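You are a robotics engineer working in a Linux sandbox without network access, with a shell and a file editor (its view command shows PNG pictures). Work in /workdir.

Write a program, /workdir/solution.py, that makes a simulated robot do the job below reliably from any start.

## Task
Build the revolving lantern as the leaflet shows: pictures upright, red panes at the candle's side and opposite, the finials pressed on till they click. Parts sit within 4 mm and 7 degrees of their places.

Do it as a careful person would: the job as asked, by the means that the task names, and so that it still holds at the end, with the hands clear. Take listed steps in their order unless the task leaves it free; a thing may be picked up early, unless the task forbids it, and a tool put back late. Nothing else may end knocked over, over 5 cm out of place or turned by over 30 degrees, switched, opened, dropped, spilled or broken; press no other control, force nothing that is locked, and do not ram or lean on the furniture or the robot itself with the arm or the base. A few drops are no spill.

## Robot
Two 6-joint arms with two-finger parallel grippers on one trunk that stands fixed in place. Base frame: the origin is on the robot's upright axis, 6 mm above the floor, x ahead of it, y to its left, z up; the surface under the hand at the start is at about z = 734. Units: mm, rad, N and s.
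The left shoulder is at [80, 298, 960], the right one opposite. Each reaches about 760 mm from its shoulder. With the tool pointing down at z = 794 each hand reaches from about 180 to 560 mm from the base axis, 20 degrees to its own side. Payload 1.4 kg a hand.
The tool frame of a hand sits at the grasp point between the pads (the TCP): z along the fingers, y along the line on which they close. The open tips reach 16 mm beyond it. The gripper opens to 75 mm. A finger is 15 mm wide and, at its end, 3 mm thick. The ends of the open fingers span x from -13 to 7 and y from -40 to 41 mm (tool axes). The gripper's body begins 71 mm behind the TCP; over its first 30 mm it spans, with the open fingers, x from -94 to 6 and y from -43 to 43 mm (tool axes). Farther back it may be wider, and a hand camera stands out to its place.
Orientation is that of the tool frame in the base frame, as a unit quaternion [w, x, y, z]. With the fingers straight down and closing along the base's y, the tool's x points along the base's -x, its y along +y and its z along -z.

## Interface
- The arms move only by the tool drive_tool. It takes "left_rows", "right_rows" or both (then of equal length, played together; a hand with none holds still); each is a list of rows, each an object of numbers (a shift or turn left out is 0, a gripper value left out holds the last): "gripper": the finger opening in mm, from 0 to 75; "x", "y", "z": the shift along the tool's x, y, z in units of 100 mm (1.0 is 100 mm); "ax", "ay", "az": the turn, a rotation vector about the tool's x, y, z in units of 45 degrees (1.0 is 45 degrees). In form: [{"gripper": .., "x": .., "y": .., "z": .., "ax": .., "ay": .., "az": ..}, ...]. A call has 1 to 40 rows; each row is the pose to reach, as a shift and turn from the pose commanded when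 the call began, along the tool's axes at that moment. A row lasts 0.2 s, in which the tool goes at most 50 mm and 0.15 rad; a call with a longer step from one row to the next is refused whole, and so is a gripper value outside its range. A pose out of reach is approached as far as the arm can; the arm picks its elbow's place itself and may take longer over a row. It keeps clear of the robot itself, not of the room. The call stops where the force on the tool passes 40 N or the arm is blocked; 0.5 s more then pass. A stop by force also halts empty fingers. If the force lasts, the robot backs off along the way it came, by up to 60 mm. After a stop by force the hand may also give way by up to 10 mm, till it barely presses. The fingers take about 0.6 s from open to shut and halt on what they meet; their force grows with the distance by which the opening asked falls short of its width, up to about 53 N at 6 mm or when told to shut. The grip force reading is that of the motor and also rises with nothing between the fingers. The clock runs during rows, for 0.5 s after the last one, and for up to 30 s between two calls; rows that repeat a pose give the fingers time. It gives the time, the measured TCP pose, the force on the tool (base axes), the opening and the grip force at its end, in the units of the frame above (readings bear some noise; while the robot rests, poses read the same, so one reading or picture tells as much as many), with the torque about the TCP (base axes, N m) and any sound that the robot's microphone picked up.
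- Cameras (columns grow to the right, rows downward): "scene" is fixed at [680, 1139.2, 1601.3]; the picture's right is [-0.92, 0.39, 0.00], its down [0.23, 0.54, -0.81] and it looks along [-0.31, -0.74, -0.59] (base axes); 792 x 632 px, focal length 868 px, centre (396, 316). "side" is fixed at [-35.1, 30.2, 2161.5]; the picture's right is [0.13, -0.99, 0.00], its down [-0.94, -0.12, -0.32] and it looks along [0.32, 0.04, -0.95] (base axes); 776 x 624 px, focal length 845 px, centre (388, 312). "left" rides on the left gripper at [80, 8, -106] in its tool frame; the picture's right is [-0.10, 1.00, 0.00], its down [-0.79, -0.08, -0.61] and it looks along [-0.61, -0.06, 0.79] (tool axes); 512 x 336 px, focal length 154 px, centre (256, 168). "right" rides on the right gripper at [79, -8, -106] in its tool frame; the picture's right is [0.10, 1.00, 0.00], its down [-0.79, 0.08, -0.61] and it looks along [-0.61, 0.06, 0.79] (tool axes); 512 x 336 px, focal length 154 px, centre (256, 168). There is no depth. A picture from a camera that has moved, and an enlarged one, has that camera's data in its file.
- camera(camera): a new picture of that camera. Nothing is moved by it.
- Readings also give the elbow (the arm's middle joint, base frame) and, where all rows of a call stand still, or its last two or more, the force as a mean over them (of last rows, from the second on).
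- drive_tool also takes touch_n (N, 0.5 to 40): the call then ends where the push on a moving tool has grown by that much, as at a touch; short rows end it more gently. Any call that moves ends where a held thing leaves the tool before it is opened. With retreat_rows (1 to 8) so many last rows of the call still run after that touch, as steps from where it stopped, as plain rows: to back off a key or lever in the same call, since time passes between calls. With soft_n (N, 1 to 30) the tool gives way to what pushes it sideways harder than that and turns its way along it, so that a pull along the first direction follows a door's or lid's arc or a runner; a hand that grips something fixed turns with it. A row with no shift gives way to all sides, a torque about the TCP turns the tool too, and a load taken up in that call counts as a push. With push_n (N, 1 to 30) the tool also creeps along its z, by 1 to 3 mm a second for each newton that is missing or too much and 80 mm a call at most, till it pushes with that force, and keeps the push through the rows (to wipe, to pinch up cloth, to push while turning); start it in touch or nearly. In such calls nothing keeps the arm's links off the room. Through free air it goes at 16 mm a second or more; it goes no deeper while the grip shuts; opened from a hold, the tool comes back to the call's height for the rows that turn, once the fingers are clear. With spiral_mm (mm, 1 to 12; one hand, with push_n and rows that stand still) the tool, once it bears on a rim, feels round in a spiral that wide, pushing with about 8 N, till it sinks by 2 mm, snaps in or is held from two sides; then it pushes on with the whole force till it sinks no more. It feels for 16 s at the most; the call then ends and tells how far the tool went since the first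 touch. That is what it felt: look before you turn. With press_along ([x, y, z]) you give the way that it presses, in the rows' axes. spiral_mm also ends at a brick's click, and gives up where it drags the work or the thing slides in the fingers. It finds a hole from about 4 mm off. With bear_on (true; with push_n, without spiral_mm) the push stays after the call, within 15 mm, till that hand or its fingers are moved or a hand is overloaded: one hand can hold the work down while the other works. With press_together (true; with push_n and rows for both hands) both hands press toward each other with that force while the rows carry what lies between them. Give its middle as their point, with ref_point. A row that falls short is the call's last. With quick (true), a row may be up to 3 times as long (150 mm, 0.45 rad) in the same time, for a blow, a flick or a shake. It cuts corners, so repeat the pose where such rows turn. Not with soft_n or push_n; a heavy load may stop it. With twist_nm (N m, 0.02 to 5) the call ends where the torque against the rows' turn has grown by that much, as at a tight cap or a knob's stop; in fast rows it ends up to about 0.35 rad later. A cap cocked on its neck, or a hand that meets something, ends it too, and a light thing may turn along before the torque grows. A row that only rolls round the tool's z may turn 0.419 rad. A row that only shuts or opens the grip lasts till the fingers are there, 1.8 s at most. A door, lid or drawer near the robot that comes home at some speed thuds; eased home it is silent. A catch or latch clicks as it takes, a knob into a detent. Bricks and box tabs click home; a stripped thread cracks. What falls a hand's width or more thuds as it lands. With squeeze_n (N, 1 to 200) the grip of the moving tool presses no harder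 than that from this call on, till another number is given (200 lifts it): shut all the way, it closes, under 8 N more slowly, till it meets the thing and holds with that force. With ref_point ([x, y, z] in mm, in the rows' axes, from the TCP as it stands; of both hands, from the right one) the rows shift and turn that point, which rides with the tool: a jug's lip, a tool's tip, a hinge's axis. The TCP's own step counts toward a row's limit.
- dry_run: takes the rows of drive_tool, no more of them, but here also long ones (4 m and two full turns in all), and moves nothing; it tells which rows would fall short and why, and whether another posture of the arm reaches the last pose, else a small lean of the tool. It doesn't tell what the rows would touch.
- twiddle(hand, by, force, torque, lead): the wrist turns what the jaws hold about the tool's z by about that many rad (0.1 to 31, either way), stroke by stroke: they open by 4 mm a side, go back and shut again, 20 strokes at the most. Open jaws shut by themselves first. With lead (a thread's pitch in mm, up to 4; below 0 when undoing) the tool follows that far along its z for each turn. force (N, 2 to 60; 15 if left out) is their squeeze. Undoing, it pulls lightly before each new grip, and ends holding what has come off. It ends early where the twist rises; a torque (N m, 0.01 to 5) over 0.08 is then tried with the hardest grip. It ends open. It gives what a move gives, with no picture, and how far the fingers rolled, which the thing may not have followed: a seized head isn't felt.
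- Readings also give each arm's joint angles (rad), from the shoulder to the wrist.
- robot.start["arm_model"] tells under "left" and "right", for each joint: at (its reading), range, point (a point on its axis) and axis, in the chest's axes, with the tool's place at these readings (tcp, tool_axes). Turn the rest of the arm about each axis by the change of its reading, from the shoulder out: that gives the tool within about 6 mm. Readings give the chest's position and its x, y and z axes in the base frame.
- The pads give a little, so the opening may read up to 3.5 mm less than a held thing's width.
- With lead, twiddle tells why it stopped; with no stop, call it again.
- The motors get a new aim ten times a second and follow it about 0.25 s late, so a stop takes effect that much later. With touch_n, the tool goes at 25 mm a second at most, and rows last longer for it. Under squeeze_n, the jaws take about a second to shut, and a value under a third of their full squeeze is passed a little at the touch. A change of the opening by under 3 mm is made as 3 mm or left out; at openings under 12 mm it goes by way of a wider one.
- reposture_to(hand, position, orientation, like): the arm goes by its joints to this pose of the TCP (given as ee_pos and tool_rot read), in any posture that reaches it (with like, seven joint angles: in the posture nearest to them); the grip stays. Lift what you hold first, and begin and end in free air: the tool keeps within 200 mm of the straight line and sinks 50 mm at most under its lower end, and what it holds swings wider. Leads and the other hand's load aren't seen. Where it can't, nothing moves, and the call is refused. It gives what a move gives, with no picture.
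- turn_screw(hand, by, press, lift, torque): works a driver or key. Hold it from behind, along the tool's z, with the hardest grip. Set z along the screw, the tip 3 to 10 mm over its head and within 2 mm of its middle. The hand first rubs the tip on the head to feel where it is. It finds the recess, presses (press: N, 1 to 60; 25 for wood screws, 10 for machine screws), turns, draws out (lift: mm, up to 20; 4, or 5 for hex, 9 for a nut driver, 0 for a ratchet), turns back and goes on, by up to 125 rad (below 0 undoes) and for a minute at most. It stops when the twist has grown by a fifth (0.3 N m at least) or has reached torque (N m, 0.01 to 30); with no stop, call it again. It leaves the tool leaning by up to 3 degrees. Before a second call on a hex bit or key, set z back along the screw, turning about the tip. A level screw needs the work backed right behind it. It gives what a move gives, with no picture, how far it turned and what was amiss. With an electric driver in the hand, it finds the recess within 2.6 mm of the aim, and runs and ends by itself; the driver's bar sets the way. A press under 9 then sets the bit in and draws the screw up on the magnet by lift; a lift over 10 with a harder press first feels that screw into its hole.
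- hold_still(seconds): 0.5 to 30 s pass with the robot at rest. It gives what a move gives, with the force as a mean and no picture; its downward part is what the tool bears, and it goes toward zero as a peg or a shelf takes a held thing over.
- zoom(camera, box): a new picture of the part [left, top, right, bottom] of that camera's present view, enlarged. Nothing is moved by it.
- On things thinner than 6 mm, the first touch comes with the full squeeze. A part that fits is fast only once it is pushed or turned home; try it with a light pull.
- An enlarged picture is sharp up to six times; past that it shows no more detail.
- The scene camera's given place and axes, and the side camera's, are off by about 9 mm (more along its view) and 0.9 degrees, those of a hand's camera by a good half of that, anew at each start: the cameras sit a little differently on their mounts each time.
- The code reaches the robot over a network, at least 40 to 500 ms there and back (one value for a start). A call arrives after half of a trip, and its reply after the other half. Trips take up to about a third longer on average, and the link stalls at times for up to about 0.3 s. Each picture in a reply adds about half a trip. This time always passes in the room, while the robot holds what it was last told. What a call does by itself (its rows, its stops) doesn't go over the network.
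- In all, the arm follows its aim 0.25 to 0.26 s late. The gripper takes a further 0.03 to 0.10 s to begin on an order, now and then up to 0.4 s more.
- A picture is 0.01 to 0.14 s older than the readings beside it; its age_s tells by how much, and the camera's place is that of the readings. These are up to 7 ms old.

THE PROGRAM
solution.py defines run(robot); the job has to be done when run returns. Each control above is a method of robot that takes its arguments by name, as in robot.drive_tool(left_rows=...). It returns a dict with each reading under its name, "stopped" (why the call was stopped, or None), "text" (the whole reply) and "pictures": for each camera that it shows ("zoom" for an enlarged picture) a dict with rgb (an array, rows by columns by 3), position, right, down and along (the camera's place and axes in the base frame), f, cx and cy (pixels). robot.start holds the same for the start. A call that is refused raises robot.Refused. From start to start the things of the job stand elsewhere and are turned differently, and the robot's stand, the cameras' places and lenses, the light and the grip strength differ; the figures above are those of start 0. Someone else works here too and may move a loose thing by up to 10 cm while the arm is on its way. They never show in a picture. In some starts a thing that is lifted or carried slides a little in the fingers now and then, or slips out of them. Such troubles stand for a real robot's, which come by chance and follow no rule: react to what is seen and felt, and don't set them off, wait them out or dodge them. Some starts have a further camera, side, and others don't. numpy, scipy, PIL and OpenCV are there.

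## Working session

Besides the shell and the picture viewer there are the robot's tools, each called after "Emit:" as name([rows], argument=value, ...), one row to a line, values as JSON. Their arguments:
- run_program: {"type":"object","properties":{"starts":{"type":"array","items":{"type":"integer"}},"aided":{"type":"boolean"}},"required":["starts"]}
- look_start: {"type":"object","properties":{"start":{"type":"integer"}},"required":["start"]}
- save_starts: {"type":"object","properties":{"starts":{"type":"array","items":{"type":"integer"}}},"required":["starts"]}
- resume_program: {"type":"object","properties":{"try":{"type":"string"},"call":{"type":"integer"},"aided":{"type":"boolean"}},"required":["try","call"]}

Start 0 reads:
time_s: 0.0
left_ee_pos: [291.3, 267.4, 999.6]
left_tool_rot: [0.0, 0.0, 1.0, 0.004]
left_ft_force: [0.1, 0.1, 0.2]
left_moment: [0.01, -0.01, 0.01]
left_opening: 75.0
left_gripper_force: 0.1
left_joint angles: [0.122, 0.021, 0.0, 1.726, 1.395, 1.578, 0.122]
left_elbow: [85.1, 296.9, 1224.0]
right_ee_pos: [308.1, -382.6, 955.6]
right_tool_rot: [-0.001, 0.003, 1.0, -0.005]
right_ft_force: [0.5, 0.5, -0.3]
right_moment: [0.02, -0.03, 0.0]
right_opening: 75.0
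right_gripper_force: 0.1
right_joint angles: [-0.271, 0.124, 0.0, 1.792, 1.225, 1.581, -0.265]
right_elbow: [110.9, -314.0, 1221.9]
chest position: [0.1, -0.0, 959.9]
chest axes: [[1.0, 0.0002, 0.0], [-0.0002, 1.0, 0.0], [0.0, 0.0, 1.0]]
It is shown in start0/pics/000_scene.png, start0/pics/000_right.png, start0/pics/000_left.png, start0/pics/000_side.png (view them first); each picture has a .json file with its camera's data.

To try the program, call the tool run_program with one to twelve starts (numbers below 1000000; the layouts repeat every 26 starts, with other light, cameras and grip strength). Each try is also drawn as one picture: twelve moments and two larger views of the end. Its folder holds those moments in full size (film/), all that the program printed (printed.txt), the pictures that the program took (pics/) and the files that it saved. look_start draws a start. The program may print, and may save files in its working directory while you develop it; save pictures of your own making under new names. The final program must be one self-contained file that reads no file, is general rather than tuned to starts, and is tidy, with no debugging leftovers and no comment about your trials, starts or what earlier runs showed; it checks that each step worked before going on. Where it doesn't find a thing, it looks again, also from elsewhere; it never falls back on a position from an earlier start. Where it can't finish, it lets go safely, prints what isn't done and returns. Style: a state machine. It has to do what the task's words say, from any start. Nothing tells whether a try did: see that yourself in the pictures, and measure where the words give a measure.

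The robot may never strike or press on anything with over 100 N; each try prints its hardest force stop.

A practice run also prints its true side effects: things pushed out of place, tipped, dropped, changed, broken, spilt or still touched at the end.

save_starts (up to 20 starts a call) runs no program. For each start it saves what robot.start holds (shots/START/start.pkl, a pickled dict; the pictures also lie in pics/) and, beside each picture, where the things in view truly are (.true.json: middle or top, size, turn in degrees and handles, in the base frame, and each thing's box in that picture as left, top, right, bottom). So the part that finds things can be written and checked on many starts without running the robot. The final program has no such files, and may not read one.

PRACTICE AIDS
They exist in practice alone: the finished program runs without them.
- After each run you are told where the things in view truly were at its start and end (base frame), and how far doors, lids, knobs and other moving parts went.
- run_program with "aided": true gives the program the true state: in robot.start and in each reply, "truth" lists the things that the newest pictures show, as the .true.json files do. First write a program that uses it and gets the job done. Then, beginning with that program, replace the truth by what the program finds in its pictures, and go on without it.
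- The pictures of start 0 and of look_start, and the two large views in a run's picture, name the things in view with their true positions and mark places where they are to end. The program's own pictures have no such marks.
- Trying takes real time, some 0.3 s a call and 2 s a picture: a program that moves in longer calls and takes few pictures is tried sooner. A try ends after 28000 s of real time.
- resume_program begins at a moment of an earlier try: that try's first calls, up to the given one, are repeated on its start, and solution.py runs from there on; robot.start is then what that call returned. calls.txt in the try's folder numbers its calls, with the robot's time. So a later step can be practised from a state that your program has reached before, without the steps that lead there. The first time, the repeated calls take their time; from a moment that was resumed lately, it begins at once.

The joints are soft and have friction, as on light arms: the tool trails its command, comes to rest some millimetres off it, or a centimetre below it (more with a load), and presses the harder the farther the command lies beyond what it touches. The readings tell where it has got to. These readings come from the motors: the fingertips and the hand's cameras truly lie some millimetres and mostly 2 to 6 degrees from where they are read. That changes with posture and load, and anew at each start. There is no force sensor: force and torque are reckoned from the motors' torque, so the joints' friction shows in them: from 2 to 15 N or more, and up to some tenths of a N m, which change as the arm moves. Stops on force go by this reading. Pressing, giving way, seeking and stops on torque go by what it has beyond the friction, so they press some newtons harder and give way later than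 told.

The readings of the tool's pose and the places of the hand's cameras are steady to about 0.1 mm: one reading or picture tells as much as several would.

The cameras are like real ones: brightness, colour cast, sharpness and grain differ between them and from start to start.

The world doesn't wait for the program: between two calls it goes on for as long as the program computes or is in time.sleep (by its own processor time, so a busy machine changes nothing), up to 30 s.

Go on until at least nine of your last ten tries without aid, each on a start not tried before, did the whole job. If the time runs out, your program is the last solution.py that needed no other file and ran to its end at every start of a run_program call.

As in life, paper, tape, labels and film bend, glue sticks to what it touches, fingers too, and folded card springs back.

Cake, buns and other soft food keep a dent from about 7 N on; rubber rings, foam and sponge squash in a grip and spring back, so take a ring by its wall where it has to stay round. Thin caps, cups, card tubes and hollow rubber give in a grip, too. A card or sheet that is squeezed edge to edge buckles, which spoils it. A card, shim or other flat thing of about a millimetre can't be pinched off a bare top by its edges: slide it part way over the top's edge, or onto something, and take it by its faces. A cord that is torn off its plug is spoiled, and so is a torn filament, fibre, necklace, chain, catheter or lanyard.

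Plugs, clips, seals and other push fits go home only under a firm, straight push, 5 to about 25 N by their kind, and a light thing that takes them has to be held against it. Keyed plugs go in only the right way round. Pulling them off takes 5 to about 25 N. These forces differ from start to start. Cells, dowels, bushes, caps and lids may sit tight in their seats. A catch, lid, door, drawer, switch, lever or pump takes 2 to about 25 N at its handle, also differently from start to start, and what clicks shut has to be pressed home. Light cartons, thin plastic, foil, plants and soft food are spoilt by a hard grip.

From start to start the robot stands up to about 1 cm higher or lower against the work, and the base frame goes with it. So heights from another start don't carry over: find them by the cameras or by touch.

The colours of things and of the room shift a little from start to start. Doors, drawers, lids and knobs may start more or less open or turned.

```bash
cd /workdir && ls -laR . | head -50 && cat start0/pics/*.json
```

```text
.:
total 16
drwxr-xr-x  4 agent agent 4096 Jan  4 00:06 .
drwxr-xr-x 22 root  root  4096 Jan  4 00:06 ..
drwxr-xr-x  2 agent agent 4096 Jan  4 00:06 pics
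drwxr-xr-x  3 agent agent 4096 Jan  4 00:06 start0

./pics:
total 8
drwxr-xr-x 2 agent agent 4096 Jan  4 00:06 .
drwxr-xr-x 4 agent agent 4096 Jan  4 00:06 ..

./start0:
total 12
drwxr-xr-x 3 agent agent 4096 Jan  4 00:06 .
drwxr-xr-x 4 agent agent 4096 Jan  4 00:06 ..
drwxr-xr-x 2 agent agent 4096 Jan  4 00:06 pics

./start0/pics:
total 1624
drwxr-xr-x 2 agent agent   4096 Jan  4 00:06 .
drwxr-xr-x 3 agent agent   4096 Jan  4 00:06 ..
-rw-r--r-- 1 agent agent    195 Jan  1  1970 000_left.json
-rw-r--r-- 1 agent agent 203680 Jan  1  1970 000_left.png
-rw-r--r-- 1 agent agent    196 Jan  1  1970 000_right.json
-rw-r--r-- 1 agent agent 245932 Jan  1  1970 000_right.png
-rw-r--r-- 1 agent agent    195 Jan  1  1970 000_scene.json
-rw-r--r-- 1 agent agent 636859 Jan  1  1970 000_scene.png
-rw-r--r-- 1 agent agent    195 Jan  1  1970 000_side.json
-rw-r--r-- 1 agent agent 543946 Jan  1  1970 000_side.png
{"position": [211.7, 275.0, 1105.2], "right": [0.0967, 0.9953, 0.007], "down": [0.7872, -0.0807, 0.6114], "along": [0.6091, -0.0536, -0.7913], "f": 154.3, "cx": 256.0, "cy": 168.0, "age_s": 0.05}{"position": [229.2, -389.3, 1061.2], "right": [-0.0938, 0.9955, -0.0103], "down": [0.7892, 0.0807, 0.6088], "along": [0.6069, 0.049, -0.7933], "f": 154.3, "cx": 256.0, "cy": 168.0, "age_s": 0.05}{"position": [680.0, 1139.2, 1601.3], "right": [-0.9218, 0.3877, 0.0], "down": [0.229, 0.5444, -0.807], "along": [-0.3129, -0.7439, -0.5906], "f": 868.2, "cx": 396.0, "cy": 316.0, "age_s": 0.038}{"position": [-35.1, 30.2, 2161.5], "right": [0.1313, -0.9913, 0.0], "down": [-0.9377, -0.1242, -0.3246], "along": [0.3218, 0.0426, -0.9459], "f": 844.7, "cx": 388.0, "cy": 312.0, "age_s": 0.035}
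```

View /workdir/start0/pics/000_scene.png

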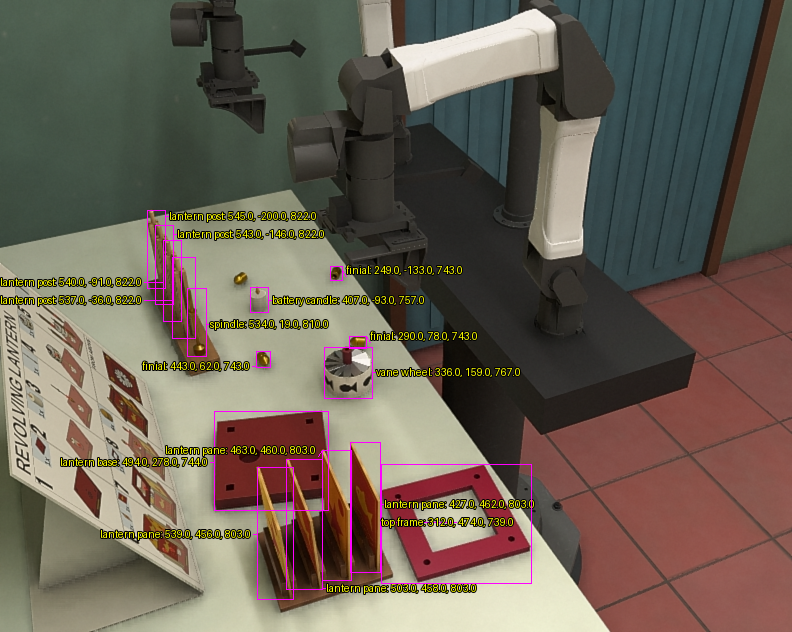

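View /workdir/start0/pics/000_side.png

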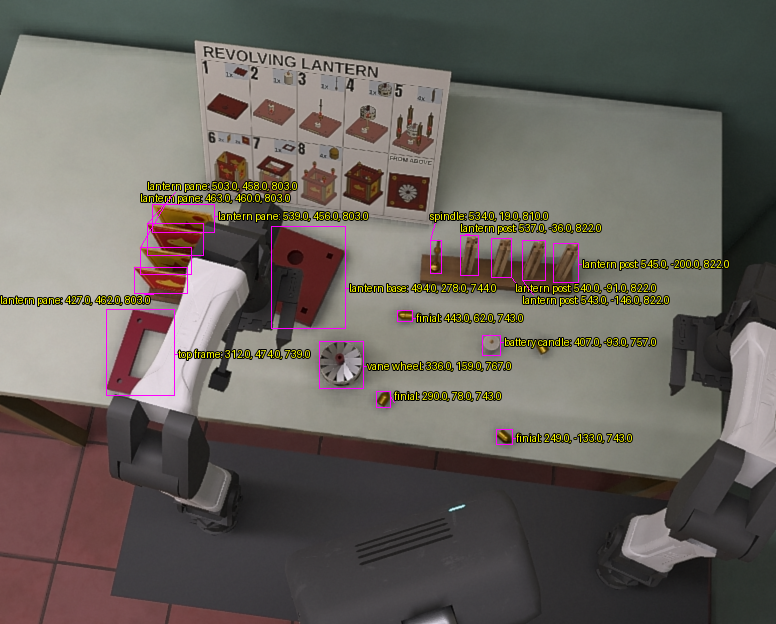

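View /workdir/start0/pics/000_left.png

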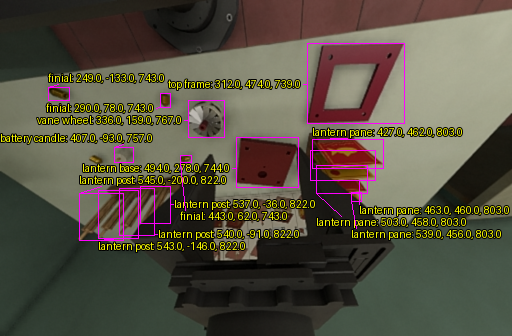

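View /workdir/start0/pics/000_right.png

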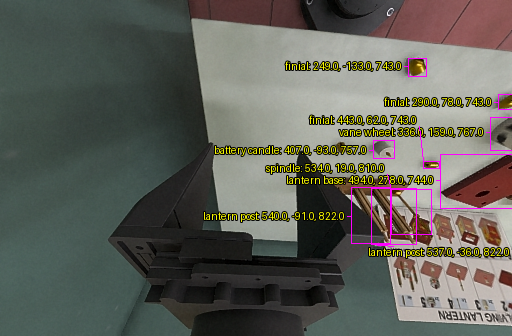

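Emit:
save_starts(starts=[0,1,2,3,4,5,6,7,8,9,10,11,12,13,14,15,16,17,18,19])

```text
shots/0: start.pkl, pics/000_scene.true.json, pics/000_right.true.json, pics/000_left.true.json, pics/000_side.true.json
shots/1: start.pkl, pics/000_scene.true.json, pics/000_right.true.json, pics/000_left.true.json, pics/000_side.true.json
shots/2: start.pkl, pics/000_scene.true.json, pics/000_right.true.json, pics/000_left.true.json, pics/000_side.true.json
shots/3: start.pkl, pics/000_scene.true.json, pics/000_right.true.json, pics/000_left.true.json, pics/000_side.true.json
shots/4: start.pkl, pics/000_scene.true.json, pics/000_right.true.json, pics/000_left.true.json, pics/000_side.true.json
shots/5: start.pkl, pics/000_scene.true.json, pics/000_right.true.json, pics/000_left.true.json, pics/000_side.true.json
shots/6: start.pkl, pics/000_scene.true.json, pics/000_right.true.json, pics/000_left.true.json, pics/000_side.true.json
shots/7: start.pkl, pics/000_scene.true.json, pics/000_right.true.json, pics/000_left.true.json, pics/000_side.true.json
shots/8: start.pkl, pics/000_scene.true.json, pics/000_right.true.json, pics/000_left.true.json, pics/000_side.true.json
shots/9: start.pkl, pics/000_scene.true.json, pics/000_right.true.json, pics/000_left.true.json, pics/000_side.true.json
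shots/10: start.pkl, pics/000_scene.true.json, pics/000_right.true.json, pics/000_left.true.json, pics/000_side.true.json
shots/11: start.pkl, pics/000_scene.true.json, pics/000_right.true.json, pics/000_left.true.json, pics/000_side.true.json
shots/12: start.pkl, pics/000_scene.true.json, pics/000_right.true.json, pics/000_left.true.json, pics/000_side.true.json
shots/13: start.pkl, pics/000_scene.true.json, pics/000_right.true.json, pics/000_left.true.json, pics/000_side.true.json
shots/14: start.pkl, pics/000_scene.true.json, pics/000_right.true.json, pics/000_left.true.json, pics/000_side.true.json
shots/15: start.pkl, pics/000_scene.true.json, pics/000_right.true.json, pics/000_left.true.json, pics/000_side.true.json
shots/16: start.pkl, pics/000_scene.true.json, pics/000_right.true.json, pics/000_left.true.json, pics/000_side.true.json
shots/17: start.pkl, pics/000_scene.true.json, pics/000_right.true.json, pics/000_left.true.json, pics/000_side.true.json
shots/18: start.pkl, pics/000_scene.true.json, pics/000_right.true.json, pics/000_left.true.json, pics/000_side.true.json
shots/19: start.pkl, pics/000_scene.true.json, pics/000_right.true.json, pics/000_left.true.json, pics/000_side.true.json
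```

```bash
cd /workdir && nproc && free -g && python3 -V && pip list 2>/dev/null
```

```text
2
               total        used        free      shared  buff/cache   available
Mem:               3           0           3           0           0           3
Swap:              0           0           0
Python 3.13.15
```

Emit:
save_starts(starts=[20,21,22,23,24,25,26,27,28,29,30,31,32,33,34,35,36,37,38,39])

```text
shots/20: start.pkl, pics/000_scene.true.json, pics/000_right.true.json, pics/000_left.true.json, pics/000_side.true.json
shots/21: start.pkl, pics/000_scene.true.json, pics/000_right.true.json, pics/000_left.true.json, pics/000_side.true.json
shots/22: start.pkl, pics/000_scene.true.json, pics/000_right.true.json, pics/000_left.true.json, pics/000_side.true.json
shots/23: start.pkl, pics/000_scene.true.json, pics/000_right.true.json, pics/000_left.true.json, pics/000_side.true.json
shots/24: start.pkl, pics/000_scene.true.json, pics/000_right.true.json, pics/000_left.true.json, pics/000_side.true.json
shots/25: start.pkl, pics/000_scene.true.json, pics/000_right.true.json, pics/000_left.true.json, pics/000_side.true.json
shots/26: start.pkl, pics/000_scene.true.json, pics/000_right.true.json, pics/000_left.true.json, pics/000_side.true.json
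shots/27: start.pkl, pics/000_scene.true.json, pics/000_right.true.json, pics/000_left.true.json, pics/000_side.true.json
shots/28: start.pkl, pics/000_scene.true.json, pics/000_right.true.json, pics/000_left.true.json, pics/000_side.true.json
shots/29: start.pkl, pics/000_scene.true.json, pics/000_right.true.json, pics/000_left.true.json, pics/000_side.true.json
shots/30: start.pkl, pics/000_scene.true.json, pics/000_right.true.json, pics/000_left.true.json, pics/000_side.true.json
shots/31: start.pkl, pics/000_scene.true.json, pics/000_right.true.json, pics/000_left.true.json, pics/000_side.true.json
shots/32: start.pkl, pics/000_scene.true.json, pics/000_right.true.json, pics/000_left.true.json, pics/000_side.true.json
shots/33: start.pkl, pics/000_scene.true.json, pics/000_right.true.json, pics/000_left.true.json, pics/000_side.true.json
shots/34: start.pkl, pics/000_scene.true.json, pics/000_right.true.json, pics/000_left.true.json, pics/000_side.true.json
shots/35: start.pkl, pics/000_scene.true.json, pics/000_right.true.json, pics/000_left.true.json, pics/000_side.true.json
shots/36: start.pkl, pics/000_scene.true.json, pics/000_right.true.json, pics/000_left.true.json, pics/000_side.true.json
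shots/37: start.pkl, pics/000_scene.true.json, pics/000_right.true.json, pics/000_left.true.json, pics/000_side.true.json
shots/38: start.pkl, pics/000_scene.true.json, pics/000_right.true.json, pics/000_left.true.json, pics/000_side.true.json
shots/39: start.pkl, pics/000_scene.true.json, pics/000_right.true.json, pics/000_left.true.json, pics/000_side.true.json
```

```bash
cd /workdir && ls shots/0 shots/0/pics && cat shots/0/pics/000_scene.true.json && python3 -c "
import pickle,numpy,scipy,cv2,PIL
print(numpy.__version__,scipy.__version__,cv2.__version__,PIL.__version__)
d=pickle.load(open('shots/0/start.pkl','rb'))
for k,v in d.items():
    if k!='pictures': print(k,repr(v))
for k,v in d['pictures'].items(): print(k,{a:(b if a!='rgb' else b.shape) for a,b in v.items()})
"; python3 -c "import matplotlib; print(matplotlib.__version__)"; python3 -c "import numba"; which gcc
```

```text
shots/0:
pics
start.pkl

shots/0/pics:
000_left.json
000_left.png
000_left.true.json
000_right.json
000_right.png
000_right.true.json
000_scene.json
000_scene.png
000_scene.true.json
000_side.json
000_side.png
000_side.true.json
{"time_s": 0.0, "things": [{"name": "lantern base", "centre": [494.0, 278.0, 744.0], "size": [152.0, 152.0, 20.0], "yaw": 75.0, "tilt": 0, "foot_top_z": [734.0, 754.0], "box": [214, 411, 328, 510]}, {"name": "lantern post", "centre": [537.0, -36.0, 822.0], "size": [18.0, 18.0, 161.0], "yaw": -87.0, "tilt": 0, "foot_top_z": [742.0, 903.0], "box": [172, 257, 195, 338]}, {"name": "lantern post", "centre": [540.0, -91.0, 822.0], "size": [18.0, 18.0, 161.0], "yaw": -87.0, "tilt": 0, "foot_top_z": [742.0, 903.0], "box": [163, 240, 181, 321]}, {"name": "lantern post", "centre": [543.0, -146.0, 822.0], "size": [18.0, 18.0, 161.0], "yaw": -87.0, "tilt": 0, "foot_top_z":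 [742.0, 903.0], "box": [155, 225, 173, 304]}, {"name": "lantern post", "centre": [545.0, -200.0, 822.0], "size": [18.0, 18.0, 161.0], "yaw": -87.0, "tilt": 0, "foot_top_z": [742.0, 903.0], "box": [147, 210, 165, 288]}, {"name": "lantern pane", "centre": [427.0, 462.0, 803.0], "size": [101.0, 3.0, 122.0], "yaw": -93.0, "tilt": 2, "foot_top_z": [742.0, 864.0], "box": [350, 442, 380, 572]}, {"name": "lantern pane", "centre": [463.0, 460.0, 803.0], "size": [101.0, 3.0, 122.0], "yaw": -93.0, "tilt": 2, "foot_top_z": [742.0, 864.0], "box": [322, 450, 351, 580]}, {"name": "lantern pane", "centre": [503.0, 458.0, 803.0], "size": [101.0, 3.0, 122.0], "yaw": -93.0, "tilt": 2, "foot_top_z": [742.0, 864.0], "box": [286, 459, 322, 589]}, {"name": "lantern pane", "centre": [539.0, 456.0, 803.0], "size": [101.0, 3.0, 122.0], "yaw": -93.0, "tilt": 2, "foot_top_z": [742.0, 864.0], "box": [257, 467, 293, 599]}, {"name": "battery candle", "centre": [407.0, -93.0, 757.0], "size": [28.0, 28.0, 46.0], "yaw": 6.0, "tilt": 0, "foot_top_z": [734.0, 780.0], "box": [250, 287, 268, 312]}, {"name": "spindle", "centre": [534.0, 19.0, 810.0], "size": [18.0, 18.0, 137.0], "yaw": -87.0, "tilt": 0, "foot_top_z": [742.0, 879.0], "box": [187, 288, 206, 356]}, {"name": "vane wheel", "centre": [336.0, 159.0, 767.0], "size": [73.0, 73.0, 66.0], "yaw": -112.0, "tilt": 0, "foot_top_z": [734.0, 800.0], "box": [324, 347, 372, 398]}, {"name": "top frame", "centre": [312.0, 474.0, 739.0], "size": [148.0, 148.0, 10.0], "yaw": -5.0, "tilt": 0, "foot_top_z": [734.0, 744.0], "box": [381, 464, 531, 583]}, {"name": "finial", "centre": [290.0, 78.0, 743.0], "size": [19.0, 19.0, 26.0], "yaw": 153.0, "tilt": 88, "foot_top_z": [733.0, 753.0], "box": [349, 336, 366, 348]}, {"name": "finial", "centre": [443.0, 62.0, 743.0], "size":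 [19.0, 19.0, 26.0], "yaw": -85.0, "tilt": 88, "foot_top_z": [733.0, 753.0], "box": [256, 351, 270, 367]}, {"name": "finial", "centre": [249.0, -133.0, 743.0], "size": [19.0, 19.0, 26.0], "yaw": 54.0, "tilt": 88, "foot_top_z": [733.0, 753.0], "box": [330, 266, 342, 280]}]}2.3.5 1.16.1 4.12.0 12.3.0
stopped None
text 'time_s: 0.0\nleft_ee_pos: [291.3, 267.4, 999.6]\nleft_tool_rot: [0.0, 0.0, 1.0, 0.004]\nleft_ft_force: [0.1, 0.1, 0.2]\nleft_moment: [0.01, -0.01, 0.01]\nleft_opening: 75.0\nleft_gripper_force: 0.1\nleft_joint angles: [0.122, 0.021, 0.0, 1.726, 1.395, 1.578, 0.122]\nleft_elbow: [85.1, 296.9, 1224.0]\nright_ee_pos: [308.1, -382.6, 955.6]\nright_tool_rot: [-0.001, 0.003, 1.0, -0.005]\nright_ft_force: [0.5, 0.5, -0.3]\nright_moment: [0.02, -0.03, 0.0]\nright_opening: 75.0\nright_gripper_force: 0.1\nright_joint angles: [-0.271, 0.124, 0.0, 1.792, 1.225, 1.581, -0.265]\nright_elbow: [110.9, -314.0, 1221.9]\nchest position: [0.1, -0.0, 959.9]\nchest axes: [[1.0, 0.0002, 0.0], [-0.0002, 1.0, 0.0], [0.0, 0.0, 1.0]]'
time_s 0.0
left_ee_pos [291.3, 267.4, 999.6]
left_tool_rot [0.0, 0.0, 1.0, 0.004]
left_ft_force [0.1, 0.1, 0.2]
left_moment [0.01, -0.01, 0.01]
left_opening 75.0
left_gripper_force 0.1
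left_joint angles [0.122, 0.021, 0.0, 1.726, 1.395, 1.578, 0.122]
left_elbow [85.1, 296.9, 1224.0]
right_ee_pos [308.1, -382.6, 955.6]
right_tool_rot [-0.001, 0.003, 1.0, -0.005]
right_ft_force [0.5, 0.5, -0.3]
right_moment [0.02, -0.03, 0.0]
right_opening 75.0
right_gripper_force 0.1
right_joint angles [-0.271, 0.124, 0.0, 1.792, 1.225, 1.581, -0.265]
right_elbow [110.9, -314.0, 1221.9]
chest position [0.1, -0.0, 959.9]
chest axes [[1.0, 0.0002, 0.0], [-0.0002, 1.0, 0.0], [0.0, 0.0, 1.0]]
arm_model {'left': {'at': [0.12217, 0.02077, 0.0, 1.72683, 1.39417, 1.57778, 0.12217], 'range': [[-2.58309, 3.01942], [-1.53589, 2.05949], [0.0, 0.0], [0.03491, 3.05433], [-1.53589, 1.53589], [0.03491, 3.10669], [-2.05949, 2.05949]], 'point': [[60.0, 300.0, -40.9], [79.8, 297.5, 0.0], [79.8, 297.5, 0.0], [85.3, 296.9, 263.9], [335.1, 266.2, 279.9], [374.3, 261.4, 205.9], [335.2, 266.5, 170.6]], 'axis': [[0.0, 0.0, -1.0], [0.1218, 0.9926, 0.0], [0.0, 0.0, 0.0], [0.1218, 0.9926, 0.0], [0.1218, 0.9926, 0.0], [0.9926, -0.1218, -0.0003], [-0.0006, -0.007, 1.0]], 'slides': [False, False, False, False, False, False, False], 'tcp': [291.2, 267.4, 39.6], 'tool_axes': [[-1.0, 0.0, -0.0006], [0.0, 1.0, 0.007], [0.0006, 0.007, -1.0]]}, 'right': {'at': [-0.27018, 0.12392, 0.0, 1.79158, 1.22557, 1.58162, -0.26529], 'range': [[-2.58309, 3.01942], [-1.53589, 2.05949], [0.0, 0.0], [0.03491, 3.05433], [-1.53589, 1.53589], [0.03491, 3.10669], [-2.05949, 2.05949]], 'point': [[60.0, -300.0, -40.9], [79.3, -305.3, 0.0], [79.3, -305.3, 0.0], [110.7, -314.0, 262.0], [352.5, -381.0, 235.6], [390.6, -391.5, 161.7], [352.5, -381.4, 126.3]], 'axis': [[0.0, 0.0, 1.0], [0.2668, 0.9637, 0.0], [0.0, 0.0, 0.0], [0.2668, 0.9637, 0.0], [0.2668, 0.9637, 0.0], [-0.9637, 0.2668, -0.0005], [-0.0024, -0.0105, -0.9999]], 'slides':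 [False, False, False, False, False, False, False], 'tcp': [308.1, -382.5, -4.5], 'tool_axes': [[-1.0, 0.0048, 0.0023], [0.0047, 0.9999, -0.0106], [-0.0024, -0.0105, -0.9999]]}}
scene {'position': array([ 680. , 1139.2, 1601.3]), 'right': array([-0.9218,  0.3877,  0.    ]), 'down': array([ 0.229 ,  0.5444, -0.807 ]), 'along': array([-0.3129, -0.7439, -0.5906]), 'f': 868.2, 'cx': 396.0, 'cy': 316.0, 'age_s': 0.038, 'rgb': (632, 792, 3)}
right {'position': array([ 229.2, -389.3, 1061.2]), 'right': array([-0.0938,  0.9955, -0.0103]), 'down': array([0.7892, 0.0807, 0.6088]), 'along': array([ 0.6069,  0.049 , -0.7933]), 'f': 154.3, 'cx': 256.0, 'cy': 168.0, 'age_s': 0.05, 'rgb': (336, 512, 3)}
left {'position': array([ 211.7,  275. , 1105.2]), 'right': array([0.0967, 0.9953, 0.007 ]), 'down': array([ 0.7872, -0.0807,  0.6114]), 'along': array([ 0.6091, -0.0536, -0.7913]), 'f': 154.3, 'cx': 256.0, 'cy': 168.0, 'age_s': 0.05, 'rgb': (336, 512, 3)}
side {'position': array([ -35.1,   30.2, 2161.5]), 'right': array([ 0.1313, -0.9913,  0.    ]), 'down': array([-0.9377, -0.1242, -0.3246]), 'along': array([ 0.3218,  0.0426, -0.9459]), 'f': 844.7, 'cx': 388.0, 'cy': 312.0, 'age_s': 0.035, 'rgb': (624, 776, 3)}Traceback (most recent call last):
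  File "<string>", line 1, in <module>
    import matplotlib; print(matplotlib.__version__)
    ^^^^^^^^^^^^^^^^^
ModuleNotFoundError: No module named 'matplotlib'
Traceback (most recent call last):
  File "<string>", line 1, in <module>
    import numba
ModuleNotFoundError: No module named 'numba'
which: no gcc in (/usr/local/sbin:/usr/local/bin:/usr/sbin:/usr/bin:/sbin:/bin)
```

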